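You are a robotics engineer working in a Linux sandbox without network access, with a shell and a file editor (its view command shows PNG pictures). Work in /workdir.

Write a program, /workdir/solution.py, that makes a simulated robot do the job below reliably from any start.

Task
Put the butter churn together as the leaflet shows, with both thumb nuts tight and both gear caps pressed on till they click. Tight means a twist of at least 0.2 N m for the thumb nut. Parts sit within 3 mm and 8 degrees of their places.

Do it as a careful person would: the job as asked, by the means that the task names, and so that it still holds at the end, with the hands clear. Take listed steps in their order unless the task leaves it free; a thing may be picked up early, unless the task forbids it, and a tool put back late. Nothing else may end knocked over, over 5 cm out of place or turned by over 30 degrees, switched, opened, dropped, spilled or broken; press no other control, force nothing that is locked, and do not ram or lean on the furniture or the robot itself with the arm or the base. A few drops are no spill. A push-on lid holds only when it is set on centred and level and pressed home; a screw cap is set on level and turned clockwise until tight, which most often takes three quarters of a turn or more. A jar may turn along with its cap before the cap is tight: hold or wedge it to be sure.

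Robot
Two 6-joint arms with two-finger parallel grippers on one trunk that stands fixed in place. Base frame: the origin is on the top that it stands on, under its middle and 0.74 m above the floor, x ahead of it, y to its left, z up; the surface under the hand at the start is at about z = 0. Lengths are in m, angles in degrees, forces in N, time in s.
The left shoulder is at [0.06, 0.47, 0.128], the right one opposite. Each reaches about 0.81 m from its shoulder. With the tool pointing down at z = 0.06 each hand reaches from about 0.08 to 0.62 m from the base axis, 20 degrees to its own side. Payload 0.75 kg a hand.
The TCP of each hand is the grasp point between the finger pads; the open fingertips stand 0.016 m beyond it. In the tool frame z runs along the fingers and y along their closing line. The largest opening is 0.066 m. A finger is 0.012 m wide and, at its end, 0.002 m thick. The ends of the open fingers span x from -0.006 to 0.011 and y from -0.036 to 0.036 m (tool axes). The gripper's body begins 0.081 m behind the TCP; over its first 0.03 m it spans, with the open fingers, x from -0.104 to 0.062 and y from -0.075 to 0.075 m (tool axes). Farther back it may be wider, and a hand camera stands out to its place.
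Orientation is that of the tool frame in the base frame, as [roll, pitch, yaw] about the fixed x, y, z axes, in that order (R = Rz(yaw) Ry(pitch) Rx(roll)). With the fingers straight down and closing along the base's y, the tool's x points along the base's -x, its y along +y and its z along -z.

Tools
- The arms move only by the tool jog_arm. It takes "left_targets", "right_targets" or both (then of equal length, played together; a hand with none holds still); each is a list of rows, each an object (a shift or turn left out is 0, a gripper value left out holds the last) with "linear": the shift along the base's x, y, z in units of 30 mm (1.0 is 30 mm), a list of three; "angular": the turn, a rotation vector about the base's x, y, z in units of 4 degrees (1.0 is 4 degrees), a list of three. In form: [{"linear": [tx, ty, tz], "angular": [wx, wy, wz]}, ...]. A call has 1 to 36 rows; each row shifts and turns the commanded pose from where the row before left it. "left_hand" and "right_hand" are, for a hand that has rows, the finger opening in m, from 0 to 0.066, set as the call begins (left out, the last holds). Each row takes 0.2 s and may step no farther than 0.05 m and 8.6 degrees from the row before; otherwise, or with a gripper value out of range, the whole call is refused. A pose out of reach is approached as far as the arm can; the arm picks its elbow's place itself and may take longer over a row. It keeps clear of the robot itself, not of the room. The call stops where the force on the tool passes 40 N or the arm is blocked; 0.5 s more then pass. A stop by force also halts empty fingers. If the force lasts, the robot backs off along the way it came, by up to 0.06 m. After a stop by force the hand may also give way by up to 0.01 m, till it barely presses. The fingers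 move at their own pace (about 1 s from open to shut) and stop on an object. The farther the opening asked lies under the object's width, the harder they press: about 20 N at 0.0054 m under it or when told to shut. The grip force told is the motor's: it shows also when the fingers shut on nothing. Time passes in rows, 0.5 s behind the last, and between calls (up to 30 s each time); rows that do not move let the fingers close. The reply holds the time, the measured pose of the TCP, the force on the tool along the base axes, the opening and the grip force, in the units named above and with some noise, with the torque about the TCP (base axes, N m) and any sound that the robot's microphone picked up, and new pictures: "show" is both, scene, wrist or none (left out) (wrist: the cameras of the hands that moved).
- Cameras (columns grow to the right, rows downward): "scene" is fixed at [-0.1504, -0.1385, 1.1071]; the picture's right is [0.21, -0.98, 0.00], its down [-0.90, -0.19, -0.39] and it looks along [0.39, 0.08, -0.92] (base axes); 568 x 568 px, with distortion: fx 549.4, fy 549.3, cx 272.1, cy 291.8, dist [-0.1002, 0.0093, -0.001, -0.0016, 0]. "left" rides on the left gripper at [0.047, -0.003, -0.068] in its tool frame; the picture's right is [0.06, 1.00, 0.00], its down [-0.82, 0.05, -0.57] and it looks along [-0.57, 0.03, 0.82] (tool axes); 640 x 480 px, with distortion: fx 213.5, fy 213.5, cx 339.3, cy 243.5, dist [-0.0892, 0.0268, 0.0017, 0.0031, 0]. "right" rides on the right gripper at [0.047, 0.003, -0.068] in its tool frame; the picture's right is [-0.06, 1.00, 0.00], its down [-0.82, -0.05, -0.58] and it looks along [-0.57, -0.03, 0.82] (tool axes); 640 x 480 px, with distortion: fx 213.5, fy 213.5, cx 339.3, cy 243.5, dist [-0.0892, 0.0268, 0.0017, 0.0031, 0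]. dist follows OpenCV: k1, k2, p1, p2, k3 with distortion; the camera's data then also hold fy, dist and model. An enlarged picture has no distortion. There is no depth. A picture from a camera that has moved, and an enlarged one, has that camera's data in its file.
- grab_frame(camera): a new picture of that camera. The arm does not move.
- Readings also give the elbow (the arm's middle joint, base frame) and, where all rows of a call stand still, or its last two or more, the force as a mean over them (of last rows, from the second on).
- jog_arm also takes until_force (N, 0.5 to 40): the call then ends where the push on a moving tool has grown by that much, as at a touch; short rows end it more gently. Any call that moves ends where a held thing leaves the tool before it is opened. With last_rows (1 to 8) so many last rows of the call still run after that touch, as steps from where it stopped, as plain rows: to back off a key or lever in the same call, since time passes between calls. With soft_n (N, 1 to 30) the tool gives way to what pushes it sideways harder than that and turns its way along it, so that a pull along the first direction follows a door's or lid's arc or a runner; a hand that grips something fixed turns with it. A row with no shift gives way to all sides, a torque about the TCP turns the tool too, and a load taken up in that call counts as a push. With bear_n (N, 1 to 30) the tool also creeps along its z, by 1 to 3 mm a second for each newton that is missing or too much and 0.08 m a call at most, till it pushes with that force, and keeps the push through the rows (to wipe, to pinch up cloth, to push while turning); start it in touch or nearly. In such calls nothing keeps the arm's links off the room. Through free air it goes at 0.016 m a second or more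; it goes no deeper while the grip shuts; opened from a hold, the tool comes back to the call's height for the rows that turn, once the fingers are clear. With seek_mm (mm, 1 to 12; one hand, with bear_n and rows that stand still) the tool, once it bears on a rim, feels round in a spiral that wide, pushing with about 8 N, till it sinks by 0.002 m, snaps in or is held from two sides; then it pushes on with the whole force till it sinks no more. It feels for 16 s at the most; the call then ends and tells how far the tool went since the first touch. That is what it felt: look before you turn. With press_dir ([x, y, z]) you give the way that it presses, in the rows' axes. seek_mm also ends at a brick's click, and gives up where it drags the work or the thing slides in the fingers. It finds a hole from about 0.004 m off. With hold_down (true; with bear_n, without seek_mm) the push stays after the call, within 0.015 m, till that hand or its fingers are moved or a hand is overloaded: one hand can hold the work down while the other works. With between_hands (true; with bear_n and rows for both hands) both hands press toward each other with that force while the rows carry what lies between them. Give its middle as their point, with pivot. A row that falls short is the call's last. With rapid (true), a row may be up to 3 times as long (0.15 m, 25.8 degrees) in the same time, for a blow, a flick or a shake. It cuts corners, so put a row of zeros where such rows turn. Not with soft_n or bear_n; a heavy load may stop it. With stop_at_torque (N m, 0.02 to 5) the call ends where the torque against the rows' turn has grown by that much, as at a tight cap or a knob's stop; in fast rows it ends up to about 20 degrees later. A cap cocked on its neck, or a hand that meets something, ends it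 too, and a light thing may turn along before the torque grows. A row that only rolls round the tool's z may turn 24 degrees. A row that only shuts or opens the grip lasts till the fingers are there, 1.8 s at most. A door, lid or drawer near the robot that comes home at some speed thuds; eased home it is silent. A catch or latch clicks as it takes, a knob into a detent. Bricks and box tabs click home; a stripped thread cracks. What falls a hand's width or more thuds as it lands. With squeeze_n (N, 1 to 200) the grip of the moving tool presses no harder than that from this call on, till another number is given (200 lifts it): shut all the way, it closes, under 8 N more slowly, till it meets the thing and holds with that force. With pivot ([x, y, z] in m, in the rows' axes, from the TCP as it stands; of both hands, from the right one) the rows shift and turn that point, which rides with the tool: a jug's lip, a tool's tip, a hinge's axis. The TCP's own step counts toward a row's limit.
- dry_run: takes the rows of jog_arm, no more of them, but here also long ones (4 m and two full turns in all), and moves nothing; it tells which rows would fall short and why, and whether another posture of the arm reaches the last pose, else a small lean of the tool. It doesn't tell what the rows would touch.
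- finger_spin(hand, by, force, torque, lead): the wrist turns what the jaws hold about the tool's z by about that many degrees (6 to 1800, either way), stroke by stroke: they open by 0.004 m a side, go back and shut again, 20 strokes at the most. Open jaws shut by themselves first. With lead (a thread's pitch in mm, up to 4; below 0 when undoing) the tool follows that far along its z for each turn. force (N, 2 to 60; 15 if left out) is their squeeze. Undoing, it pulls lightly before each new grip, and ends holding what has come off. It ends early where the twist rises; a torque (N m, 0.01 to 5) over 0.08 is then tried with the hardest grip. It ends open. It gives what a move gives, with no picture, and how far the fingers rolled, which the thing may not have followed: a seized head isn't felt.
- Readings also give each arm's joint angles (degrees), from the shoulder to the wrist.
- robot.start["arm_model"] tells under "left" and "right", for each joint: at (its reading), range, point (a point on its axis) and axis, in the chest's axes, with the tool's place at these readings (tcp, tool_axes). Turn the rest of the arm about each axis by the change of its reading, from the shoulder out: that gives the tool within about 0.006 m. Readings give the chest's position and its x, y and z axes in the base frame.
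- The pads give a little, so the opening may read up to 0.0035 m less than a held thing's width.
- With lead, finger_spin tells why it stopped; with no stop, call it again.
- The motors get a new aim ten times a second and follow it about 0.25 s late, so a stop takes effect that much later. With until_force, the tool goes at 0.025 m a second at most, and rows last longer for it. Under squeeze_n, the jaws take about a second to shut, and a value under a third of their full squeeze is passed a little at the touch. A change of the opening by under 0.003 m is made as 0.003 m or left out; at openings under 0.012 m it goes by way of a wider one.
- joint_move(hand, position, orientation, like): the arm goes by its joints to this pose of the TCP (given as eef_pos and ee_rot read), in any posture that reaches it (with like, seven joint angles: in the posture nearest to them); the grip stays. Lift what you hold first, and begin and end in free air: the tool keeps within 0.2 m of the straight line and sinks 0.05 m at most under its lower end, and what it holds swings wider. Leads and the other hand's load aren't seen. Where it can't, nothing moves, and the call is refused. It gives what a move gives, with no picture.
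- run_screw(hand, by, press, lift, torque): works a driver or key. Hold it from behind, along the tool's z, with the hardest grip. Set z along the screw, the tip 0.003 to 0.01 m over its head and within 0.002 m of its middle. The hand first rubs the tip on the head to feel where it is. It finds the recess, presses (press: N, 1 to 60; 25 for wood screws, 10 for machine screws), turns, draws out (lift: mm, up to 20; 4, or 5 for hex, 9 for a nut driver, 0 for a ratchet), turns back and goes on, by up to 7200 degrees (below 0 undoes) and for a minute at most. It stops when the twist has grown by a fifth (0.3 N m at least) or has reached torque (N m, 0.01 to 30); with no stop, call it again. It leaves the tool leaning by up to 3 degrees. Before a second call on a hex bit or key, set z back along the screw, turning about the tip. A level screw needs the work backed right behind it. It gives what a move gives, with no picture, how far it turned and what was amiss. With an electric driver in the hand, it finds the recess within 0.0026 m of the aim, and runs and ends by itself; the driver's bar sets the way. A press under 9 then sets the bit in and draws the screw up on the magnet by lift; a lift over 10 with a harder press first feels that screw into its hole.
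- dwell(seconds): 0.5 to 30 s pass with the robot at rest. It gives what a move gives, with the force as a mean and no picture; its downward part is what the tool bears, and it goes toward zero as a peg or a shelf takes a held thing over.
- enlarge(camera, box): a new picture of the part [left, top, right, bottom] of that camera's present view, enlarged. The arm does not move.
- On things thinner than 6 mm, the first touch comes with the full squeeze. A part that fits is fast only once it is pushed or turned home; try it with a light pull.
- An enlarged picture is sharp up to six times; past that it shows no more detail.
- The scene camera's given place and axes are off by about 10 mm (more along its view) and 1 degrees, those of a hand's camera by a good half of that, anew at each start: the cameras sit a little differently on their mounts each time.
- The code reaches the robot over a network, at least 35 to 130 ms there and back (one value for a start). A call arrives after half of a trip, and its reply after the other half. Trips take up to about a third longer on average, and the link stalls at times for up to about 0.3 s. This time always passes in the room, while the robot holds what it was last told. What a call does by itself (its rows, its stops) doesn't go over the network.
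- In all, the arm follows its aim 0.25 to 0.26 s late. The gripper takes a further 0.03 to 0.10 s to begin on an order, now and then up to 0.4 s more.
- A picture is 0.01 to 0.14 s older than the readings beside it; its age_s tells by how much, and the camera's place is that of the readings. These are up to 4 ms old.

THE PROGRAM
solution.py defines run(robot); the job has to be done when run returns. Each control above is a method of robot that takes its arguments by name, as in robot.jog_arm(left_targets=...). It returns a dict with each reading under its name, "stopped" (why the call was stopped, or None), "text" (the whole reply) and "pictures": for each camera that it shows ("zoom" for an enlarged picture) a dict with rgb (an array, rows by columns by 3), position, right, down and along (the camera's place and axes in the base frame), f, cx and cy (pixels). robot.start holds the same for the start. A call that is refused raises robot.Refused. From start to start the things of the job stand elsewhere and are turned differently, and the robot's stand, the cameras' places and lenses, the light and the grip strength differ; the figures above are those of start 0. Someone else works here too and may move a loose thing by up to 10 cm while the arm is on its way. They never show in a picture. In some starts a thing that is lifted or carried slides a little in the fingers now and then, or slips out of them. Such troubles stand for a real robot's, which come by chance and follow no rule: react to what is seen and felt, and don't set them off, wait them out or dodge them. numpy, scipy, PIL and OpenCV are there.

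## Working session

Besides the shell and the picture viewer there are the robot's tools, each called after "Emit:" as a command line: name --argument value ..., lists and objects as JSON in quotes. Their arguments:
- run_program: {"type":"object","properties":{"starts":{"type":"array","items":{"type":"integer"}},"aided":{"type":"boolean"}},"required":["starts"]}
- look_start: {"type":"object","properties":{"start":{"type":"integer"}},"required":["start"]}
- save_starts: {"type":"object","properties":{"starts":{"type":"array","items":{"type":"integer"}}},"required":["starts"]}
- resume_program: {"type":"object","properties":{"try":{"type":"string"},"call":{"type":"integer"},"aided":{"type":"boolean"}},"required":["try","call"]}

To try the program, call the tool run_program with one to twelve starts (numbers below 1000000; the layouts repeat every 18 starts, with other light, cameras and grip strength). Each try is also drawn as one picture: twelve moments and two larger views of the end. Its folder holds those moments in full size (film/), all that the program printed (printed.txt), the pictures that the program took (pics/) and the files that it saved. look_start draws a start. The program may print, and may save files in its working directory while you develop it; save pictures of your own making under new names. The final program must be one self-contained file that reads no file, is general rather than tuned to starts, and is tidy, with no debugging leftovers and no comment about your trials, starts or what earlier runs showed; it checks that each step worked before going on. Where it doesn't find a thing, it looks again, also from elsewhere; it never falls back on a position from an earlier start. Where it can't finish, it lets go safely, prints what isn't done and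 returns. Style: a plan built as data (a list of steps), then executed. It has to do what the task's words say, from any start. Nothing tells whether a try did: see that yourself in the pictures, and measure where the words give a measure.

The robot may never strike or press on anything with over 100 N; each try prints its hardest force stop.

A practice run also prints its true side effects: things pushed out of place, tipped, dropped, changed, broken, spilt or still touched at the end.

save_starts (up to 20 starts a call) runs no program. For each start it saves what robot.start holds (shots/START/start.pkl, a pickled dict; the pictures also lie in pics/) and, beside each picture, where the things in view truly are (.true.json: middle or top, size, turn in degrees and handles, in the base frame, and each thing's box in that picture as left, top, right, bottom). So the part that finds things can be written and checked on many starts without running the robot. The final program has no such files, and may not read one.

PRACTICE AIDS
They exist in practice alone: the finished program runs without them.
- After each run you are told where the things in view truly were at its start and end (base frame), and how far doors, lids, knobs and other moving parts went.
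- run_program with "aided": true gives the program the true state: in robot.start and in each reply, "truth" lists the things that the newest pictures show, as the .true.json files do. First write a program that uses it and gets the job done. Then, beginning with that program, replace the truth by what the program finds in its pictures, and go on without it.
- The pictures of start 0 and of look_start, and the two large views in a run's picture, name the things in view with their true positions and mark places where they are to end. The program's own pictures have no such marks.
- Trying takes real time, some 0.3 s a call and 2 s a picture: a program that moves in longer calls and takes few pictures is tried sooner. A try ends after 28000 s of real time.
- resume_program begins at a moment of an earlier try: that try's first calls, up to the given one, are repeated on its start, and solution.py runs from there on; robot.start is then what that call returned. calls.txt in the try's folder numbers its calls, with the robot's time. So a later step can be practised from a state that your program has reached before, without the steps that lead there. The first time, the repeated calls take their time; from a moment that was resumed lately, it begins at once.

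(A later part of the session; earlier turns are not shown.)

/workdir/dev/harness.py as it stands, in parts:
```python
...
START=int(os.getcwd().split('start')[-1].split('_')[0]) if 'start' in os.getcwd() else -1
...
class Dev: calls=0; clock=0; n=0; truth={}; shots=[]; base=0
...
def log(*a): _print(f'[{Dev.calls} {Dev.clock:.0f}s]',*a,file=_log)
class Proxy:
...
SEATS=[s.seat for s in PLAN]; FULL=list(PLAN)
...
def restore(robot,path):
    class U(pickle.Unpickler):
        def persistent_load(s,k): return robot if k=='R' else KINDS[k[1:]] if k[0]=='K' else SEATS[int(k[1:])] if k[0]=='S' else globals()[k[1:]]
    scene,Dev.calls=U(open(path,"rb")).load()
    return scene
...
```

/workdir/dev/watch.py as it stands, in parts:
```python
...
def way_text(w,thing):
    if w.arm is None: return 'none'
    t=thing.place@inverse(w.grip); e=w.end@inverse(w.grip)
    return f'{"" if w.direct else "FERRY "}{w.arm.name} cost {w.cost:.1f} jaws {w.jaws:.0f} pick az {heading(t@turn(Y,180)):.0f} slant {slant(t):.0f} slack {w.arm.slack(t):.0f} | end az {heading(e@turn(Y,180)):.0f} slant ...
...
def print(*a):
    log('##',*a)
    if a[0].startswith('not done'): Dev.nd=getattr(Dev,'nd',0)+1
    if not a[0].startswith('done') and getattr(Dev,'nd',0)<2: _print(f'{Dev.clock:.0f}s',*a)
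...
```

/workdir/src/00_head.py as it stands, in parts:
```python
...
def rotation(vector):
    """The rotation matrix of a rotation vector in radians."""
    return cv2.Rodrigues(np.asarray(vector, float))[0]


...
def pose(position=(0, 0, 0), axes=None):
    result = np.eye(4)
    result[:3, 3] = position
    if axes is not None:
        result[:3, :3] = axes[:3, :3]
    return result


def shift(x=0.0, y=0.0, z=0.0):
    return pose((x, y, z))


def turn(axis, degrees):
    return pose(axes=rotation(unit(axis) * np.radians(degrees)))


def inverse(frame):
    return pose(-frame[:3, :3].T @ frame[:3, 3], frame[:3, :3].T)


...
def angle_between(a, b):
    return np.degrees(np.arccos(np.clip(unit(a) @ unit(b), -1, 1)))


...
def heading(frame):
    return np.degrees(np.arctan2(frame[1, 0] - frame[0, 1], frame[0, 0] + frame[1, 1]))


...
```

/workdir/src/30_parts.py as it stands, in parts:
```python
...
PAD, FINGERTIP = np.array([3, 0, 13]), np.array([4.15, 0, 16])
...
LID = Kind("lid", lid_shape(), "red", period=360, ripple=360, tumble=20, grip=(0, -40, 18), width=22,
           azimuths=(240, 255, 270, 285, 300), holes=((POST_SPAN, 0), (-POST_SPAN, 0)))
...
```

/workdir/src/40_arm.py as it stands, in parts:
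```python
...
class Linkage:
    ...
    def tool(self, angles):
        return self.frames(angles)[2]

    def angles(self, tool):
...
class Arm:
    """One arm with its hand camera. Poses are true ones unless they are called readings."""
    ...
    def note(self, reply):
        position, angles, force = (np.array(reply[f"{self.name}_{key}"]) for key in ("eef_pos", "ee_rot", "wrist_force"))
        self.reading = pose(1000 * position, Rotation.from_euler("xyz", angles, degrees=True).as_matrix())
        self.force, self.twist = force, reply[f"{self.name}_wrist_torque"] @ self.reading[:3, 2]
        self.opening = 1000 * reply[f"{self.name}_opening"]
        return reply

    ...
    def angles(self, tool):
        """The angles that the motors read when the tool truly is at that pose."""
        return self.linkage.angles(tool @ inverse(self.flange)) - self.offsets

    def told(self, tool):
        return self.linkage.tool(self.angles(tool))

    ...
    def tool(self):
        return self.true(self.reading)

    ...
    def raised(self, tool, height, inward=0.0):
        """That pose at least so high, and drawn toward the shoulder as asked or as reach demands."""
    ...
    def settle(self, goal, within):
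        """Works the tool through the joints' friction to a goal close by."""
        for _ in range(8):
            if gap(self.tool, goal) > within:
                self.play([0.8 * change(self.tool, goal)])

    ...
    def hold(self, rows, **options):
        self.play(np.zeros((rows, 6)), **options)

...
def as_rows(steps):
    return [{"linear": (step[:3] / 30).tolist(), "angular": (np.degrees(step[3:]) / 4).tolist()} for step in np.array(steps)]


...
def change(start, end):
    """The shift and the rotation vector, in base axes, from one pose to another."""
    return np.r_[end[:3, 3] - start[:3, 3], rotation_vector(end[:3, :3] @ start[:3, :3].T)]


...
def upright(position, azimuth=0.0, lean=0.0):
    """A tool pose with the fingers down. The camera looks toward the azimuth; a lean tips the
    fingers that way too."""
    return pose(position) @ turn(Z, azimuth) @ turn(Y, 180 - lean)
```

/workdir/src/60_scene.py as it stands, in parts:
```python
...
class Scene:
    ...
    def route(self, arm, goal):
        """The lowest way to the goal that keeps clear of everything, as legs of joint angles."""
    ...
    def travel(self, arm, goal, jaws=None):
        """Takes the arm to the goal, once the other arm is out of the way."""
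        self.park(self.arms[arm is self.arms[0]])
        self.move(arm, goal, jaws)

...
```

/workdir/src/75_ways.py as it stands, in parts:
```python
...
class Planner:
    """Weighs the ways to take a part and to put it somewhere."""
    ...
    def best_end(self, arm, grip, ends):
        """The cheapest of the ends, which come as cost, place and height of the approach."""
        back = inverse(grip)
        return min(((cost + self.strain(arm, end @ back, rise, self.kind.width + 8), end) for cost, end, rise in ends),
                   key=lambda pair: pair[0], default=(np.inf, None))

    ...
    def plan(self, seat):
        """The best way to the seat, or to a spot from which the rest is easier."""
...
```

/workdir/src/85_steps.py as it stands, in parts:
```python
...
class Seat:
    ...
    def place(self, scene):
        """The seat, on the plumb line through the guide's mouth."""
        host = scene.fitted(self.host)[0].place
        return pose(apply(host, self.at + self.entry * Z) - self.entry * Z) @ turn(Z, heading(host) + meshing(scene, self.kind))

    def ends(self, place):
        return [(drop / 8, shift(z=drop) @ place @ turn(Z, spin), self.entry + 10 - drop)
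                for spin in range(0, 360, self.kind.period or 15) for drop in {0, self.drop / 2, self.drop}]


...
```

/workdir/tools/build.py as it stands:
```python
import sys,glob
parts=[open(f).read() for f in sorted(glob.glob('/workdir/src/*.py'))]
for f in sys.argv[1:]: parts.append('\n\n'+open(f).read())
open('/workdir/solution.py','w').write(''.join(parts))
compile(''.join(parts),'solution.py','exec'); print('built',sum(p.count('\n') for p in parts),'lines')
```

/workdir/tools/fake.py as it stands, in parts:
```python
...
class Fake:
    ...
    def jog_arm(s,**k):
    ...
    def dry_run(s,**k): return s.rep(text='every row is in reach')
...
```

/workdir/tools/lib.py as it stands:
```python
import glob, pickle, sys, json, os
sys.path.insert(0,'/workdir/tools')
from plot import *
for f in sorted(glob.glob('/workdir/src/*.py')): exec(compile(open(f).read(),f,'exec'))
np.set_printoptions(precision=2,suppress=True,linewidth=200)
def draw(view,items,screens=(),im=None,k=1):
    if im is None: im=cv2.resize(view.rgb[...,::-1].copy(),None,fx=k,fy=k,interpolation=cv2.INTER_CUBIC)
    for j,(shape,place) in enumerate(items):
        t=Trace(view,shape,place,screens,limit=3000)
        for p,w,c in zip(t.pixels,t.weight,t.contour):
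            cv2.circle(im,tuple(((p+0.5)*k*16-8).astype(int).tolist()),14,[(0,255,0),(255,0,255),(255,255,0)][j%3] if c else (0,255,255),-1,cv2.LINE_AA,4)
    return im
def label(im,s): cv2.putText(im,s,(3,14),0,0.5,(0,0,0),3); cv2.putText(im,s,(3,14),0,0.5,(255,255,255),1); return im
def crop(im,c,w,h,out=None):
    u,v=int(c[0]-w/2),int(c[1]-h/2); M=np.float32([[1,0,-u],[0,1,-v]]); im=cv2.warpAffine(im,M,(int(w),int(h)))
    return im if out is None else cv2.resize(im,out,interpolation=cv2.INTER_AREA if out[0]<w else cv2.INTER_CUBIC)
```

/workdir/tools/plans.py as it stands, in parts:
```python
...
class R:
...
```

```bash
cd /workdir && cat > dev/e9.py <<'EOF'
def run(robot):
    robot=Proxy(robot)
    scene=restore(robot,'/workdir/runs/020_start%d/state_3.pkl'%START); Dev.calls=0
    for a in scene.arms:
        a.note(robot.start); a.aim=np.diag([-1.,1,-1]); a.jaws=66
    play=Arm.play
    def tracked(s,steps,*a,**k):
        for st in steps: s.aim=rotation(st[3:])@s.aim
        return play(s,steps,*a,**k)
    Arm.play=tracked
    arm=scene.arms[1]
    J=lambda: np.array(Dev.last['right_joint angles'])[[0,1,3,4,5,6]]
    if START==4:
        goal=upright((302,-60,230),0)
        scene.travel(arm,goal,38); arm.settle(goal,1)
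        for mode in ('meas','aim','meas','aim'):
            ax=(lambda: arm.reading[:3,2]) if mode=='meas' else (lambda: arm.aim[:,2])
            d=-168-arm.spin; n=int(abs(d)/22)+1
            arm.play([np.r_[0,0,0,ax()*np.radians(d)/n]]*n)
            arm.settle(upright(goal[:3,3],heading(arm.tool@turn(Y,180))),1)
            log(mode,'aim vs read',angle_between(arm.aim[:,2],arm.reading[:3,2]).round(2)); p0=arm.reading[:3,3].copy(); a=ax().copy()
            for i in range(8):
                arm.play([np.r_[0,0,0,a*np.radians(10.5)]]*4)
                log('  ',(arm.reading[:3,3]-p0).round(1),'z',np.degrees(arm.reading[:2,2]).round(1),J(),arm.force)
    else:
        pick=upright((371.5,-212,110),32); goal=upright((272+40*0,9,230),-150)
        lid=[t for t in scene.things if t.kind is LID][0]
        way=Planner(scene,lid).plan(SEATS[4]); log(way_text(way,lid))
        for az in (32,3):
            scene.travel(arm,upright((331,-212,120),az),21)
            goal=upright((232,9,200),az-182)
            legs=scene.route(arm,goal)
            reads=[arm.linkage.tool(angles) for leg in legs for angles in leg+leg[-1:]]
            log('plan',len(reads)); 
            for i,r in enumerate(reads): log('   ',i+1,arm.linkage.angles(r).round())
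            steps=[change(*pair) for pair in zip([arm.reading]+reads,reads)]
            log(robot.dry_run(right_targets=as_rows(steps[:36]))['text'])
            for i in range(0,len(steps),4):
                arm.play(steps[i:i+4]); log('  ',i+4,J(),arm.linkage.angles(arm.reading).round(),angle_between(arm.aim[:,2],arm.reading[:3,2]).round(2))
EOF
python3 tools/build.py dev/harness.py dev/watch.py dev/e9.py
```

```text
built 2312 lines
```

Emit:
run_program --starts '[4,12]'

```text
start 4: the program ran to its end; ended at 78 s after 55 calls; force stops 0; side effects: none; picture: runs/021_start4/film.png
truly, at the start (base frame, m): churn stand middle [0.318, -0.14, 0.072], turned -90.0 degrees; dasher shaft middle [0.401, 0.234, 0.081], turned -85.0 degrees; churn paddle middle [0.269, 0.199, 0.023], turned -85.0 degrees; churn paddle middle [0.17, 0.056, 0.011], turned 62.0 degrees; paddle spacer middle [0.2, -0.037, 0.007], turned 8.0 degrees; churn lid middle [0.423, -0.415, 0.031], turned -90.0 degrees; shaft bushing middle [0.348, 0.245, 0.02], turned 37.0 degrees; small gear middle [0.385, -0.574, 0.006], turned 126.0 degrees; crank wheel middle [0.275, -0.306, 0.035], turned -96.0 degrees; gear cap middle [0.403, 0.187, 0.019], turned -126.0 degrees; thumb nut middle [0.209, -0.487, 0.012], turned 111.0 degrees; gear cap middle [0.448, -0.059, 0.007], turned -178.0 degrees; thumb nut middle [0.318, -0.407, 0.019], turned -49.0 degrees; dasher board middle [0.335, 0.142, 0.018], turned -85.0 degrees; churn leaflet middle [0.626, -0.165, 0.133], turned -90.0 degrees; lid board middle [0.358, -0.415, 0.006], turned -90.0 degrees
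truly, at the end (base frame, m): churn stand middle [0.318, -0.14, 0.072], turned -90.0 degrees; dasher shaft middle [0.401, 0.234, 0.081], turned -85.0 degrees; churn paddle middle [0.269, 0.199, 0.023], turned -85.0 degrees; churn paddle middle [0.17, 0.056, 0.011], turned 62.0 degrees; paddle spacer middle [0.2, -0.037, 0.007], turned 8.0 degrees; churn lid middle [0.423, -0.415, 0.031], turned -90.0 degrees; shaft bushing middle [0.348, 0.245, 0.02], turned 37.0 degrees; small gear middle [0.385, -0.574, 0.006], turned 126.0 degrees; crank wheel middle [0.275, -0.306, 0.035], turned -96.0 degrees; gear cap middle [0.403, 0.187, 0.019], turned -126.0 degrees; thumb nut middle [0.209, -0.487, 0.012], turned 111.0 degrees; gear cap middle [0.448, -0.059, 0.007], turned -178.0 degrees; thumb nut middle [0.318, -0.407, 0.019], turned -49.0 degrees; napkin middle [0.383, 0.51, 0.022], its own corners [[0.382, 0.404, 0.001], [0.323, 0.472, 0.001], [0.449, 0.589, 0.001], [0.407, 0.515, 0.043]], 23% lying open; dasher board middle [0.335, 0.142, 0.018], turned -85.0 degrees; churn leaflet middle [0.626, -0.165, 0.133], turned -90.0 degrees

start 12: the program ran to its end; ended at 38 s after 24 calls; force stops 0; side effects: none; picture: runs/021_start12/film.png
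truly, at the start (base frame, m): churn stand middle [0.268, 0.01, 0.072], turned -90.0 degrees; dasher shaft middle [0.347, 0.372, 0.081], turned -84.0 degrees; churn paddle middle [0.215, 0.338, 0.023], turned -84.0 degrees; churn paddle middle [0.308, 0.204, 0.023], turned -148.0 degrees; paddle spacer middle [0.113, 0.211, 0.007], turned -170.0 degrees; churn lid middle [0.354, -0.211, 0.031], turned 92.0 degrees; shaft bushing middle [0.16, 0.095, 0.008], turned -112.0 degrees; small gear middle [0.327, -0.472, 0.006], turned 38.0 degrees; crank wheel middle [0.11, -0.162, 0.023], turned 125.0 degrees; gear cap middle [0.378, 0.303, 0.019], turned 143.0 degrees; thumb nut middle [0.228, -0.384, 0.019], turned 91.0 degrees; gear cap middle [0.376, 0.055, 0.007], turned -112.0 degrees; thumb nut middle [0.255, -0.315, 0.019], turned 108.0 degrees; dasher board middle [0.281, 0.281, 0.018], turned -84.0 degrees; lid board middle [0.298, -0.256, 0.006], turned -87.0 degrees; churn leaflet middle [0.568, 0.002, 0.133], turned -91.0 degrees
truly, at the end (base frame, m): churn stand middle [0.268, 0.01, 0.072], turned -90.0 degrees; dasher shaft middle [0.347, 0.372, 0.081], turned -84.0 degrees; churn paddle middle [0.215, 0.338, 0.023], turned -84.0 degrees; churn paddle middle [0.308, 0.204, 0.023], turned -148.0 degrees; paddle spacer middle [0.113, 0.211, 0.007], turned -170.0 degrees; churn lid middle [0.354, -0.211, 0.031], turned 92.0 degrees; shaft bushing middle [0.16, 0.095, 0.008], turned -112.0 degrees; small gear middle [0.327, -0.472, 0.006], turned 38.0 degrees; crank wheel middle [0.11, -0.162, 0.023], turned 125.0 degrees; gear cap middle [0.378, 0.303, 0.019], turned 143.0 degrees; thumb nut middle [0.228, -0.384, 0.019], turned 91.0 degrees; gear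 cap middle [0.376, 0.055, 0.007], turned -112.0 degrees; thumb nut middle [0.255, -0.315, 0.019], turned 108.0 degrees; napkin middle [0.333, 0.66, 0.022], its own corners [[0.332, 0.554, 0.001], [0.273, 0.622, 0.001], [0.4, 0.739, 0.001], [0.357, 0.665, 0.043]], 23% lying open; dasher board middle [0.281, 0.281, 0.018], turned -84.0 degrees; lid board middle [0.298, -0.256, 0.006], turned -87.0 degrees
```

```bash
cd /workdir; cut -c1-200 runs/021_start4/log.txt; cut -c1-250 runs/021_start12/log.txt
```

```text
[3 7s]   settle in 1: off [ 0.2  0.  -0.3] F [-2.2 -4.4 -1.9] rot [-0.  -0.3 -0.2] open 37.9
[8 13s]   settle in 4: off [-0.   0.6  0. ] F [2.  5.2 1.1] rot [ 0.1  0.  -0.1] open 37.9
[8 13s] meas aim vs read 1.93
[9 14s]    [ 2.1 -4.6  0.2] z [-2.1 -3.7] [  59.    25.1   54.6   -0.1  104.6 -125.1] [-0.1 -2.8 -1.7]
[10 16s]    [ 1.2 -6.3  6.8] z [-1.7 -4.4] [ 59.3  25.3  52.9  -0.8 106.4 -83.3] [-2.8 -4.7 -2.5]
[11 17s]    [ 0.6 -4.7  7.6] z [-2.7 -5.4] [ 59.3  27.   50.1  -0.5 108.9 -41.2] [-2.7 -4.5 -3. ]
[12 18s]    [-2.  -3.6  7. ] z [-3.9 -5.3] [ 59.2  27.5  49.5   0.7 109.7   0.8] [-2.5 -2.6 -1.3]
[13 20s]    [-1.4 -2.9  7.4] z [-5.1 -4.7] [ 58.6  27.7  49.    2.1 109.9  42.8] [-0.5 -2.8 -0.8]
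[14 21s]    [ 0.1 -0.1 -0.6] z [-5.6 -3.7] [ 58.3  27.6  50.7   3.  107.8  84.7] [3.6 5.2 2.6]
[15 23s]    [ 0.3 -0.3 -0.7] z [-4.9 -2.5] [ 58.2  26.2  52.9   3.  105.5 126.5] [3.1 3.8 1.1]
[16 24s]    [ 3.2 -2.1  0.4] z [-3.6 -2.1] [ 58.2  25.3  54.2   2.  104.2 168.7] [4.  4.4 2.3]
[19 29s]   settle in 2: off [0.7 0.6 0.2] F [2.6 4.3 1. ] rot [ 0.3 -0.2  0.3] open 37.9
[19 29s] aim aim vs read 1.54
[20 31s]    [-1.8 -0.9  0.3] z [-2.7 -2.7] [  59.1   24.9   54.8    0.9  104.  -125.1] [ 1.4  0.1 -0.4]
[21 32s]    [-2.2 -0.5  0.4] z [-2.8 -2.5] [ 59.2  24.9  54.7   1.1 103.9 -83.2] [0.8 0.8 0.1]
[22 33s]    [-2.9 -1.8  0.6] z [-2.9 -2.8] [ 59.2  24.9  54.7   1.1 104.3 -41.2] [ 0.4 -1.5 -1.4]
[23 35s]    [-2.5 -0.8  0.7] z [-2.8 -2.6] [ 59.2  24.9  54.7   1.1 104.1   0.9] [ 0.3 -0.8 -0.6]
[24 36s]    [-3.6 -0.7  0.9] z [-3.  -2.6] [ 59.2  24.9  54.7   1.3 104.2  42.8] [-0.4  0.5 -0.4]
[25 38s]    [-1.6  0.3  0.2] z [-2.5 -2.2] [ 59.2  24.9  54.9   1.1 103.5  84.8] [1.4 3.1 2. ]
[26 39s]    [-2.4  0.1  0.2] z [-2.7 -2.3] [ 59.2  24.9  54.9   1.2 103.7 126.7] [ 1.1  2.5 -0.9]
[27 40s]    [-1.6  0.2  0.3] z [-2.5 -2.3] [ 59.2  24.8  54.9   1.  103.5 168.8] [2.5 2.9 0.7]
[36 51s]   settle in 8: off [1.6 0.4 2.1] F [0.  1.8 0.4] rot [ 0.5 -0.3 -0.1] open 37.9
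[36 51s] meas aim vs read 1.23
[37 52s]    [ 0.2 -2.7  0.1] z [-2.1 -2.9] [  59.    24.9   54.5    0.4  104.2 -126.2] [-0.8 -2.9 -1.4]
[38 54s]    [-1.1 -2.7  0.9] z [-2.1 -3.7] [ 59.3  25.4  53.5  -0.1 105.3 -84. ] [-1.5 -3.6 -2.2]
[39 55s]    [-1.6 -1.7  0.1] z [-2.8 -4.3] [ 59.3  26.3  52.3   0.1 106.6 -42.1] [-2.6 -5.  -2.9]
[40 56s]    [-3.2 -0.8  0. ] z [-3.4 -4.5] [ 59.3  26.9  51.4   0.7 107.4  -0.3] [-1.3 -4.4 -2.3]
[41 58s]    [-3.9 -0.3  0.2] z [-4.3 -4.1] [ 59.   27.   51.1   1.7 107.6  41.7] [-1.1 -1.1 -1.3]
[42 59s]    [-1.6  2.2 -3.5] z [-4.5 -3.1] [ 58.7  27.   51.9   2.3 106.1  83.5] [1.7 2.7 1.7]
[43 61s]    [-1.2  2.2 -6. ] z [-4.4 -2.8] [ 58.6  26.5  53.2   2.4 104.9 125.7] [1.9 3.6 0.8]
[44 62s]    [ 0.4  1.  -5.8] z [-3.5 -2.4] [ 58.6  25.8  54.2   1.8 103.8 167.6] [1.8 3.2 1.5]
[47 67s]   settle in 2: off [-0.6 -0.4  0. ] F [ 1.8  2.2 -0.6] rot [-0.2 -0.1  0.6] open 37.9
[47 67s] aim aim vs read 2.47
[48 69s]    [0.6 0.7 1.4] z [-2.4 -2.2] [  59.1   24.8   54.7    1.   103.6 -125.2] [2.3 2.  1.5]
[49 70s]    [0.  0.  1.6] z [-2.5 -2.5] [ 59.1  24.8  54.7   0.9 103.9 -83.4] [-0.4  0.9  0.1]
[50 72s]    [-0.2 -0.6  2.6] z [-2.6 -2.5] [ 59.1  24.8  54.6   0.9 104.1 -41.4] [0.8 1.  0. ]
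[51 73s]    [-0.4  0.1  3.5] z [-2.6 -2.3] [ 59.1  24.8  54.4   1.1 104.2   0.7] [0.8 0.9 0.1]
[52 74s]    [-0.5  0.2  3.7] z [-2.6 -2.2] [ 59.1  24.8  54.3   1.1 104.2  42.5] [ 0.  -0.3 -0.5]
[53 76s]    [-0.2  0.5  3.8] z [-2.5 -2.2] [ 59.1  24.8  54.3   1.1 104.   84.6] [-0.6  0.  -0.6]
[54 77s]    [0.  0.5 3.9] z [-2.4 -2.2] [ 59.1  24.7  54.3   1.  104.  126.7] [1.2 0.7 0.1]
[55 78s]    [0.2 0.5 3.9] z [-2.4 -2.1] [ 59.1  24.7  54.4   0.9 103.9 168.9] [1.3 1.6 0.5]
[0 0s]   WAY lid [ 359. -213.   34.] right cost 7.2 jaws 38 pick az -28 slant 1 slack 38 | end az 150 slant 0 slack 18 at [272.   9. 120.] 0.1s
[0 0s] right cost 7.2 jaws 38 pick az -28 slant 1 slack 38 | end az 150 slant 0 slack 18 at [272.   9. 120.]
[2 6s] plan 33
[2 6s]     1 [ 43. -79.  99.   3.  71.  15.]
[2 6s]     2 [ 43. -84. 106.   3.  70.  15.]
[2 6s]     3 [ 42. -89. 112.   3.  69.  15.]
[2 6s]     4 [ 42. -89. 112.   3.  69.  15.]
[2 6s]     5 [ 44. -89. 110.   3.  70.   8.]
[2 6s]     6 [ 45. -88. 109.   3.  71.   2.]
[2 6s]     7 [ 46. -87. 107.   3.  72.  -4.]
[2 6s]     8 [ 47. -86. 105.   3.  72. -11.]
[2 6s]     9 [ 48. -85. 103.   3.  73. -17.]
[2 6s]     10 [ 49. -84. 102.   3.  74. -23.]
[2 6s]     11 [ 50. -83. 100.   3.  75. -29.]
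[2 6s]     12 [ 51. -82.  98.   3.  76. -36.]
[2 6s]     13 [ 53. -81.  96.   3.  77. -42.]
[2 6s]     14 [ 54. -80.  95.   3.  77. -48.]
[2 6s]     15 [ 55. -80.  93.   3.  78. -55.]
[2 6s]     16 [ 56. -79.  91.   3.  79. -61.]
[2 6s]     17 [ 57. -78.  89.   3.  80. -67.]
[2 6s]     18 [ 58. -77.  88.   3.  81. -73.]
[2 6s]     19 [ 59. -76.  86.   3.  81. -80.]
[2 6s]     20 [ 60. -75.  84.   3.  82. -86.]
[2 6s]     21 [ 61. -74.  82.   3.  83. -92.]
[2 6s]     22 [ 63. -73.  81.   2.  84. -99.]
[2 6s]     23 [  64.  -72.   79.    2.   85. -105.]
[2 6s]     24 [  65.  -71.   77.    2.   85. -111.]
[2 6s]     25 [  66.  -71.   75.    2.   86. -118.]
[2 6s]     26 [  67.  -70.   74.    2.   87. -124.]
[2 6s]     27 [  68.  -69.   72.    2.   88. -130.]
[2 6s]     28 [  69.  -68.   70.    2.   89. -136.]
[2 6s]     29 [  69.  -68.   70.    2.   89. -136.]
[2 6s]     30 [  69.  -61.   59.    2.   93. -136.]
[2 6s]     31 [  69.  -54.   48.    2.   97. -136.]
[2 6s]     32 [  69.  -46.   37.    2.  101. -136.]
[2 6s]     33 [  69.  -46.   37.    2.  101. -136.]
[3 6s] every row is in reach
[4 7s]    4 [ 42.2 -11.3 123.1   2.8  69.7  14.2] [ 42. -90. 112.   3.  70.  14.] 1.1
[5 9s]    8 [ 45.9  -8.4 116.9   3.6  72.9 -10.9] [ 46. -87. 106.   4.  73. -11.] 1.09
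[6 10s]    12 [ 50.1  -4.3 109.6   3.9  76.5 -36.6] [ 50. -83.  98.   4.  76. -37.] 1.12
[7 11s]    16 [ 54.8   0.2 101.8   4.   80.3 -61.4] [ 55. -79.  91.   4.  80. -61.] 1.14
[8 13s]    20 [ 59.3   4.5  94.    4.1  84.7 -87. ] [ 59. -74.  83.   4.  85. -87.] 1.53
[9 14s]    24 [  64.     8.5   86.4    3.6   88.4 -111.7] [  64.  -70.   75.    4.   88. -112.] 1.28
[10 16s]    28 [  68.5   12.6   78.7    3.1   92.5 -136.4] [  69.  -66.   67.    3.   93. -136.] 1.45
[11 17s]    32 [  68.7   35.2   42.7    3.   105.7 -136.5] [  69.  -44.   32.    3.  106. -136.] 1.35
[12 18s]    36 [  68.7   35.5   42.2    3.   106.  -136.5] [  69.  -43.   31.    3.  106. -136.] 1.36
[14 26s] plan 33
[14 26s]     1 [ 43. -78.  98.   2.  73.  44.]
[14 26s]     2 [ 43. -83. 105.   2.  72.  44.]
[14 26s]     3 [ 43. -89. 111.   2.  71.  44.]
[14 26s]     4 [ 43. -89. 111.   2.  71.  44.]
[14 26s]     5 [ 44. -88. 109.   2.  72.  38.]
[14 26s]     6 [ 45. -87. 108.   2.  73.  32.]
[14 26s]     7 [ 46. -86. 106.   2.  74.  25.]
[14 26s]     8 [ 48. -85. 104.   2.  74.  19.]
[14 26s]     9 [ 49. -84. 103.   2.  75.  13.]
[14 26s]     10 [ 50. -84. 101.   2.  76.   6.]
[14 26s]     11 [ 51. -83.  99.   2.  76.  -0.]
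[14 26s]     12 [ 52. -82.  97.   2.  77.  -6.]
[14 26s]     13 [ 53. -81.  96.   2.  78. -13.]
[14 26s]     14 [ 54. -80.  94.   2.  79. -19.]
[14 26s]     15 [ 55. -79.  92.   2.  79. -25.]
[14 26s]     16 [ 56. -78.  91.   2.  80. -32.]
[14 26s]     17 [ 57. -77.  89.   2.  81. -38.]
[14 26s]     18 [ 58. -77.  87.   2.  81. -44.]
[14 26s]     19 [ 60. -76.  85.   2.  82. -51.]
[14 26s]     20 [ 61. -75.  84.   2.  83. -57.]
[14 26s]     21 [ 62. -74.  82.   2.  84. -63.]
[14 26s]     22 [ 63. -73.  80.   2.  84. -70.]
[14 26s]     23 [ 64. -72.  79.   2.  85. -76.]
[14 26s]     24 [ 65. -71.  77.   2.  86. -82.]
[14 26s]     25 [ 66. -70.  75.   2.  86. -88.]
[14 26s]     26 [ 67. -70.  73.   2.  87. -95.]
[14 26s]     27 [  68.  -69.   72.    2.   88. -101.]
[14 26s]     28 [  69.  -68.   70.    2.   89. -107.]
[14 26s]     29 [  69.  -68.   70.    2.   89. -107.]
[14 26s]     30 [  69.  -61.   59.    2.   93. -107.]
[14 26s]     31 [  69.  -54.   48.    2.   97. -107.]
[14 26s]     32 [  69.  -47.   37.    2.  101. -107.]
[14 26s]     33 [  69.  -47.   37.    2.  101. -107.]
[15 26s] every row is in reach
[16 28s]    4 [ 42.8  -9.4 121.2   2.1  72.1  43.7] [ 43. -88. 110.   2.  72.  44.] 1.09
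[17 29s]    8 [ 46.8  -6.8 115.3   2.4  74.8  19. ] [ 47. -86. 104.   2.  75.  19.] 0.87
[18 31s]    12 [ 50.9  -3.  108.5   3.   77.7  -6.6] [ 51. -82.  97.   3.  78.  -7.] 1.02
[19 32s]    16 [ 55.2   1.  101.1   3.2  81.  -32.1] [ 55. -78.  90.   3.  81. -32.] 1.14
[20 34s]    20 [ 59.7   5.1  93.5   3.2  84.7 -57.2] [ 60. -74.  82.   3.  85. -57.] 1.28
[21 35s]    24 [ 64.1   8.9  86.5   3.1  87.9 -82.2] [ 64. -70.  75.   3.  88. -82.] 1.34
[22 36s]    28 [  68.5   12.7   79.     2.8   91.5 -107.5] [  69.  -66.   68.    3.   91. -107.] 1.41
[23 38s]    32 [  68.7   35.8   42.1    3.   105.6 -107.4] [  69.  -43.   31.    3.  106. -107.] 1.79
[24 38s]    36 [  68.7   36.    41.6    3.   105.8 -107.4] [  69.  -43.   30.    3.  106. -107.] 1.66
```

```bash
cd /workdir && cat tools/plans.py | head -60; cat > /tmp/r1.py <<'EOF'
exec(open('/workdir/tools/plans.py').read().split("if __name__")[0])
import pickle
scene=restore(R(),'/workdir/runs/020_start12/state_3.pkl')
arm=scene.arms[1]; arm.offsets=np.array([0.8,0.6,-1,-2.2,-0.8,-3.3])
lid=[t for t in scene.things if t.kind is LID][0]
lid.place=shift(372.5,-212.1,18)@turn(Z,93)
for az,lean in ((32,0),(3,10)):
    tool=lid.place@upright(LID.grip,az-93,lean)@pose(-PAD)
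    lid.grip=inverse(tool)@lid.place; arm.load=lid; arm.opening=arm.jaws=21
    arm.reading=arm.told(shift(z=25)@tool)
    seat=SEATS[4]; place=seat.place(scene)
    cost,end=Planner(scene,lid).best_end(arm,lid.grip,seat.ends(place))
    hover=end@inverse(lid.grip); print(hover[:3,3],arm.angles(hover))
    hover=arm.raised(hover,hover[2,3]+seat.entry+28); print(hover[:3,3],arm.angles(hover))
    legs=scene.route(arm,hover); i=0
    for leg in legs:
        for a in leg+leg[-1:]:
            i+=1; t=arm.linkage.tool(a)
            if i>22 or i<6: print(i,a.round(),t[:3,3].round(),arm.linkage.angles(shift(z=10)@t).round())
EOF
python3 /tmp/r1.py
```

```text
# offline: what the planner does in each layout (truth places, nominal arms)
exec(open('/workdir/tools/lib.py').read())
import time
exec(open('/workdir/dev/harness.py').read()); exec(open('/workdir/dev/watch.py').read()); print=_print
class R:
    def dry_run(s,**k): return {'text':''}
def layout(s):
    r=R(); r.start=pickle.load(open(f'/workdir/shots/{s}/start.pkl','rb')); T=json.load(open(f'/workdir/shots/{s}/pics/000_scene.true.json')); T=T if isinstance(T,list) else T['things']
    scene=Scene(r); scene.boards={t['name']:true_place(t) for t in T if t['name'] in BOARDS}
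    for t in T:
        if t['name']=='churn stand': scene.things.insert(0,Thing(STAND,true_place(t),fitted=True))
        elif t['name'] in NAMES: scene.things.append(Thing(NAMES[t['name']],true_place(t)))
        if t['name']=='churn leaflet': scene.clutter=placed(true_place(t)@turn(Z,90)@shift(-96),LEAFLET_BALLS)
    for t in scene.things:
        if t.kind not in (STAND,SHAFT): t.place[2,3]=scene.ground(t.place[None,:3,3])[0]
    return scene
def play(scene,seat,th):
    for _ in range(4):
        way=Planner(scene,th).plan(seat)
        if way.arm is None: break
        th.place=way.end
        if angle_between(th.place[:3,2],Z)<45: th.place=pose(np.r_[th.middle[:2],apply(th.place,th.kind.hull.corners)[:,2].min()])@turn(Z,heading(th.place))
        if way.direct: break
    p=seat.place(scene); th.place=pose(p[:3,3],way.end if way.arm else p); th.fitted=True; scene.seated[seat]=th
if __name__=='__main__':
  for s in map(int,sys.argv[1:]):
    scene=layout(s); print('layout',s,scene.things[0].place[:2,3])
    for seat in dict.fromkeys(SEATS):
        if scene.loose(seat.kind): play(scene,seat,scene.loose(seat.kind)[0])
[229.64   7.86 151.33] [  69.61  -48.1    48.97    2.37   90.07 -135.51]
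[229.64   7.86 205.33] [  69.61  -46.72   36.25    2.37  101.41 -135.48]
1 [ 36. -59.  76.   2.  75.   8.] [ 414. -208.  106.] [ 36. -60.  75.   2.  77.   8.]
2 [ 36. -60.  70.   2.  81.   8.] [ 416. -206.  139.] [ 36. -60.  69.   2.  83.   8.]
3 [ 36. -61.  65.   2.  87.   8.] [ 416. -206.  172.] [ 36. -61.  64.   2.  89.   8.]
4 [ 36. -62.  60.   2.  93.   8.] [ 414. -208.  206.] [ 36. -62.  58.   2.  95.   8.]
5 [ 36. -63.  55.   2.  99.   8.] [ 409. -212.  240.] [ 36. -62.  52.   2. 101.   8.]
23 [ 60. -49.  32.   2. 108. -94.] [299. -47. 243.] [ 60. -48.  28.   2. 110. -94.]
24 [  61.  -48.   31.    2.  108. -100.] [289. -39. 243.] [  61.  -47.   27.    2.  111. -100.]
25 [  63.  -47.   30.    2.  109. -106.] [280. -31. 243.] [  63.  -46.   25.    2.  112. -105.]
26 [  64.  -46.   28.    2.  109. -112.] [270. -24. 243.] [  64.  -45.   24.    2.  112. -111.]
27 [  65.  -45.   27.    2.  110. -118.] [260. -17. 242.] [  65.  -44.   22.    2.  113. -117.]
28 [  67.  -45.   26.    2.  110. -124.] [249. -10. 242.] [  67.  -43.   20.    2.  113. -123.]
29 [  68.  -44.   24.    2.  111. -129.] [238.  -3. 241.] [  68.  -42.   19.    2.  114. -129.]
30 [  70.  -43.   23.    2.  111. -135.] [228.   3. 241.] [  70.  -41.   17.    2.  115. -135.]
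31 [  70.  -43.   23.    2.  111. -135.] [228.   3. 241.] [  70.  -41.   17.    2.  115. -135.]
32 [  70.  -45.   30.    2.  106. -135.] [228.   4. 223.] [  70.  -44.   26.    2.  109. -135.]
33 [  70.  -47.   36.    2.  101. -135.] [227.   3. 206.] [  70.  -46.   33.    2.  104. -135.]
34 [  70.  -47.   36.    2.  101. -135.] [227.   3. 206.] [  70.  -46.   33.    2.  104. -135.]
[231.56   9.32 151.65] [  65.91  -44.2    42.8    11.45   96.25 -109.6 ]
[231.56   9.32 205.65] [  65.91  -41.72   28.     11.86  108.4  -107.54]
1 [ 38. -65.  84.  -5.  64.  42.] [ 412. -211.  104.] [ 38. -65.  83.  -5.  65.  42.]
2 [ 38. -66.  80.  -5.  70.  42.] [ 414. -209.  137.] [ 38. -66.  78.  -5.  71.  41.]
3 [ 38. -67.  75.  -4.  76.  41.] [ 414. -209.  170.] [ 38. -67.  73.  -4.  77.  41.]
4 [ 38. -68.  70.  -4.  82.  40.] [ 412. -210.  204.] [ 38. -68.  68.  -4.  83.  40.]
5 [ 38. -69.  65.  -4.  88.  39.] [ 406. -214.  238.] [ 38. -69.  63.  -4.  89.  39.]
23 [ 57. -50.  35.   7. 107. -60.] [302. -54. 245.] [ 57. -49.  31.   7. 109. -59.]
24 [ 58. -49.  33.   8. 108. -65.] [293. -46. 245.] [ 58. -48.  29.   8. 110. -65.]
25 [ 59. -48.  31.   8. 109. -71.] [284. -39. 245.] [ 59. -47.  27.   9. 112. -71.]
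26 [ 60. -47.  29.   9. 110. -77.] [275. -33. 245.] [ 60. -46.  25.   9. 113. -77.]
27 [ 61. -46.  27.  10. 111. -83.] [266. -27. 244.] [ 61. -44.  23.  10. 114. -82.]
28 [ 63. -45.  26.  10. 112. -89.] [256. -21. 244.] [ 63. -43.  21.  11. 116. -88.]
29 [ 64. -43.  24.  11. 113. -95.] [246. -15. 243.] [ 64. -42.  18.  11. 117. -94.]
30 [  65.  -42.   22.   12.  114. -100.] [236. -10. 243.] [  65.  -40.   16.   12.  118. -100.]
31 [  66.  -41.   20.   12.  116. -106.] [226.  -5. 242.] [  66.  -39.   14.   13.  120. -105.]
32 [  66.  -41.   20.   12.  116. -106.] [226.  -5. 242.] [  66.  -39.   14.   13.  120. -105.]
33 [  66.  -42.   28.   12.  108. -108.] [230.   5. 208.] [  66.  -41.   24.   12.  111. -107.]
34 [  66.  -42.   28.   12.  108. -108.] [230.   5. 208.] [  66.  -41.   24.   12.  111. -107.]
```

```bash
cd /workdir && cat > dev/e9.py <<'EOF'
def run(robot):
    robot=Proxy(robot)
    scene=restore(robot,'/workdir/runs/020_start%d/state_3.pkl'%START); Dev.calls=0
    for a in scene.arms:
        a.note(robot.start); a.aim=np.diag([-1.,1,-1]); a.jaws=66
    play=Arm.play
    def tracked(s,steps,*a,**k):
        for st in steps: s.aim=rotation(st[3:])@s.aim
        return play(s,steps,*a,**k)
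    Arm.play=tracked
    arm=scene.arms[1]
    J=lambda: np.array(Dev.last['right_joint angles'])[[0,1,3,4,5,6]]
    def show(t): log(t,arm.reading[:3,3].round(1),'z',np.degrees(arm.reading[:2,2]).round(1),'aim',np.degrees(arm.aim[:2,2]).round(1),J(),arm.force)
    def rolls(a):
        for d in (-120,120,120,-120):
            arm.play([np.r_[0,0,0,a*np.radians(d/6)]]*6); show('   roll %d'%d)
    goal=upright((302,-120,230),55)
    scene.travel(arm,goal,38); show('there'); rolls(arm.aim[:,2].copy())
    for k in range(2):
        if START==4:
            r=arm.note(robot.jog_arm(right_targets=as_rows([np.r_[0,0,0,arm.aim[:,2]*np.radians(10)]]*4),stop_at_torque=0.02))
        elif START==0:
            r=arm.note(robot.jog_arm(right_targets=as_rows([np.r_[0,3,0,0,0,0]]*6),until_force=0.5))
        else:
            r=arm.note(robot.jog_arm(right_targets=as_rows([np.r_[15,20,0,0,0,0]]*8))); show('short'); arm.play([np.r_[-15,-20,0,0,0,0]]*3)
        show('stopped'); z=arm.reading[:3,2].copy(); arm.hold(10); show('held')
        if START==12: z=arm.aim[:,2].copy()
        rolls(z)
EOF
python3 tools/build.py dev/harness.py dev/watch.py dev/e9.py
```

```text
built 2301 lines
```

Emit:
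run_program --starts '[0,4,12]' --aided true

```text
start 0: the program ran to its end; ended at 34 s after 18 calls; force stops 0; side effects: none; picture: runs/022_start0/film.png
truly, at the start (base frame, m): churn stand middle [0.27, 0.002, 0.072], turned -81.0 degrees; dasher shaft middle [0.363, 0.37, 0.081], turned -90.0 degrees; churn paddle middle [0.228, 0.348, 0.023], turned -90.0 degrees; churn paddle middle [0.243, 0.194, 0.023], turned -140.0 degrees; paddle spacer middle [0.148, 0.175, 0.007], turned 23.0 degrees; churn lid middle [0.373, -0.265, 0.031], turned -90.0 degrees; shaft bushing middle [0.149, 0.253, 0.008], turned -172.0 degrees; small gear middle [0.287, -0.478, 0.006], turned -156.0 degrees; crank wheel middle [0.126, -0.208, 0.029], turned 130.0 degrees; gear cap middle [0.405, 0.142, 0.007], turned -63.0 degrees; thumb nut middle [0.107, -0.344, 0.007], turned 23.0 degrees; gear cap middle [0.395, 0.432, 0.007], turned 152.0 degrees; thumb nut middle [0.232, -0.181, 0.019], turned -153.0 degrees; dasher board middle [0.288, 0.285, 0.018], turned -90.0 degrees; churn leaflet middle [0.558, 0.012, 0.133], turned -90.0 degrees; lid board middle [0.308, -0.265, 0.006], turned -90.0 degrees
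truly, at the end (base frame, m): churn stand middle [0.27, 0.002, 0.072], turned -81.0 degrees; dasher shaft middle [0.363, 0.37, 0.081], turned -90.0 degrees; churn paddle middle [0.228, 0.348, 0.023], turned -90.0 degrees; churn paddle middle [0.243, 0.194, 0.023], turned -140.0 degrees; paddle spacer middle [0.148, 0.175, 0.007], turned 23.0 degrees; churn lid middle [0.373, -0.265, 0.031], turned -90.0 degrees; shaft bushing middle [0.149, 0.253, 0.008], turned -172.0 degrees; crank wheel middle [0.126, -0.208, 0.029], turned 130.0 degrees; gear cap middle [0.405, 0.142, 0.007], turned -63.0 degrees; thumb nut middle [0.107, -0.344, 0.007], turned 23.0 degrees; gear cap middle [0.395, 0.432, 0.007], turned 152.0 degrees; thumb nut middle [0.232, -0.181, 0.019], turned -153.0 degrees; lid board middle [0.308, -0.265, 0.006], turned -90.0 degrees; napkin middle [0.333, 0.66, 0.022], its own corners [[0.331, 0.554, 0.001], [0.273, 0.622, 0.001], [0.399, 0.739, 0.001], [0.357, 0.665, 0.043]], 23% lying open; churn leaflet middle [0.558, 0.012, 0.133], turned -90.0 degrees; dasher board middle [0.288, 0.285, 0.018], turned -90.0 degrees

start 4: the program ran to its end; ended at 38 s after 18 calls; force stops 0; side effects: none; picture: runs/022_start4/film.png
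truly, at the start (base frame, m): churn stand middle [0.318, -0.14, 0.072], turned -90.0 degrees; dasher shaft middle [0.401, 0.234, 0.081], turned -85.0 degrees; churn paddle middle [0.269, 0.199, 0.023], turned -85.0 degrees; churn paddle middle [0.17, 0.056, 0.011], turned 62.0 degrees; paddle spacer middle [0.2, -0.037, 0.007], turned 8.0 degrees; churn lid middle [0.423, -0.415, 0.031], turned -90.0 degrees; shaft bushing middle [0.348, 0.245, 0.02], turned 37.0 degrees; small gear middle [0.385, -0.574, 0.006], turned 126.0 degrees; crank wheel middle [0.275, -0.306, 0.035], turned -96.0 degrees; gear cap middle [0.403, 0.187, 0.019], turned -126.0 degrees; thumb nut middle [0.209, -0.487, 0.012], turned 111.0 degrees; gear cap middle [0.448, -0.059, 0.007], turned -178.0 degrees; thumb nut middle [0.318, -0.407, 0.019], turned -49.0 degrees; dasher board middle [0.335, 0.142, 0.018], turned -85.0 degrees; churn leaflet middle [0.626, -0.165, 0.133], turned -90.0 degrees; lid board middle [0.358, -0.415, 0.006], turned -90.0 degrees
truly, at the end (base frame, m): churn stand middle [0.318, -0.14, 0.072], turned -90.0 degrees; dasher shaft middle [0.401, 0.234, 0.081], turned -85.0 degrees; churn paddle middle [0.269, 0.199, 0.023], turned -85.0 degrees; churn paddle middle [0.17, 0.056, 0.011], turned 62.0 degrees; paddle spacer middle [0.2, -0.037, 0.007], turned 8.0 degrees; churn lid middle [0.423, -0.415, 0.031], turned -90.0 degrees; shaft bushing middle [0.348, 0.245, 0.02], turned 37.0 degrees; small gear middle [0.385, -0.574, 0.006], turned 126.0 degrees; crank wheel middle [0.275, -0.306, 0.035], turned -96.0 degrees; gear cap middle [0.403, 0.187, 0.019], turned -126.0 degrees; thumb nut middle [0.209, -0.487, 0.012], turned 111.0 degrees; gear cap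 middle [0.448, -0.059, 0.007], turned -178.0 degrees; thumb nut middle [0.318, -0.407, 0.019], turned -49.0 degrees; napkin middle [0.383, 0.51, 0.022], its own corners [[0.382, 0.404, 0.001], [0.323, 0.472, 0.001], [0.449, 0.589, 0.001], [0.407, 0.515, 0.043]], 23% lying open; dasher board middle [0.335, 0.142, 0.018], turned -85.0 degrees; churn leaflet middle [0.626, -0.165, 0.133], turned -90.0 degrees

start 12: the program ran to its end; ended at 38 s after 20 calls; force stops 0; side effects: none; picture: runs/022_start12/film.png
truly, at the start (base frame, m): churn stand middle [0.268, 0.01, 0.072], turned -90.0 degrees; dasher shaft middle [0.347, 0.372, 0.081], turned -84.0 degrees; churn paddle middle [0.215, 0.338, 0.023], turned -84.0 degrees; churn paddle middle [0.308, 0.204, 0.023], turned -148.0 degrees; paddle spacer middle [0.113, 0.211, 0.007], turned -170.0 degrees; churn lid middle [0.354, -0.211, 0.031], turned 92.0 degrees; shaft bushing middle [0.16, 0.095, 0.008], turned -112.0 degrees; small gear middle [0.327, -0.472, 0.006], turned 38.0 degrees; crank wheel middle [0.11, -0.162, 0.023], turned 125.0 degrees; gear cap middle [0.378, 0.303, 0.019], turned 143.0 degrees; thumb nut middle [0.228, -0.384, 0.019], turned 91.0 degrees; gear cap middle [0.376, 0.055, 0.007], turned -112.0 degrees; thumb nut middle [0.255, -0.315, 0.019], turned 108.0 degrees; dasher board middle [0.281, 0.281, 0.018], turned -84.0 degrees; lid board middle [0.298, -0.256, 0.006], turned -87.0 degrees; churn leaflet middle [0.568, 0.002, 0.133], turned -91.0 degrees
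truly, at the end (base frame, m): churn stand middle [0.268, 0.01, 0.072], turned -90.0 degrees; dasher shaft middle [0.347, 0.372, 0.081], turned -84.0 degrees; churn paddle middle [0.215, 0.338, 0.023], turned -84.0 degrees; churn paddle middle [0.308, 0.204, 0.023], turned -148.0 degrees; paddle spacer middle [0.113, 0.211, 0.007], turned -170.0 degrees; churn lid middle [0.354, -0.211, 0.031], turned 92.0 degrees; shaft bushing middle [0.16, 0.095, 0.008], turned -112.0 degrees; crank wheel middle [0.11, -0.162, 0.023], turned 125.0 degrees; gear cap middle [0.378, 0.303, 0.019], turned 143.0 degrees; gear cap middle [0.376, 0.055, 0.007], turned -112.0 degrees; thumb nut middle [0.255, -0.315, 0.019], turned 108.0 degrees; lid board middle [0.298, -0.256, 0.006], turned -87.0 degrees; napkin middle [0.333, 0.66, 0.022], its own corners [[0.332, 0.554, 0.001], [0.273, 0.622, 0.001], [0.4, 0.739, 0.001], [0.357, 0.665, 0.043]], 23% lying open; churn leaflet middle [0.568, 0.002, 0.133], turned -91.0 degrees; dasher board middle [0.281, 0.281, 0.018], turned -84.0 degrees
```

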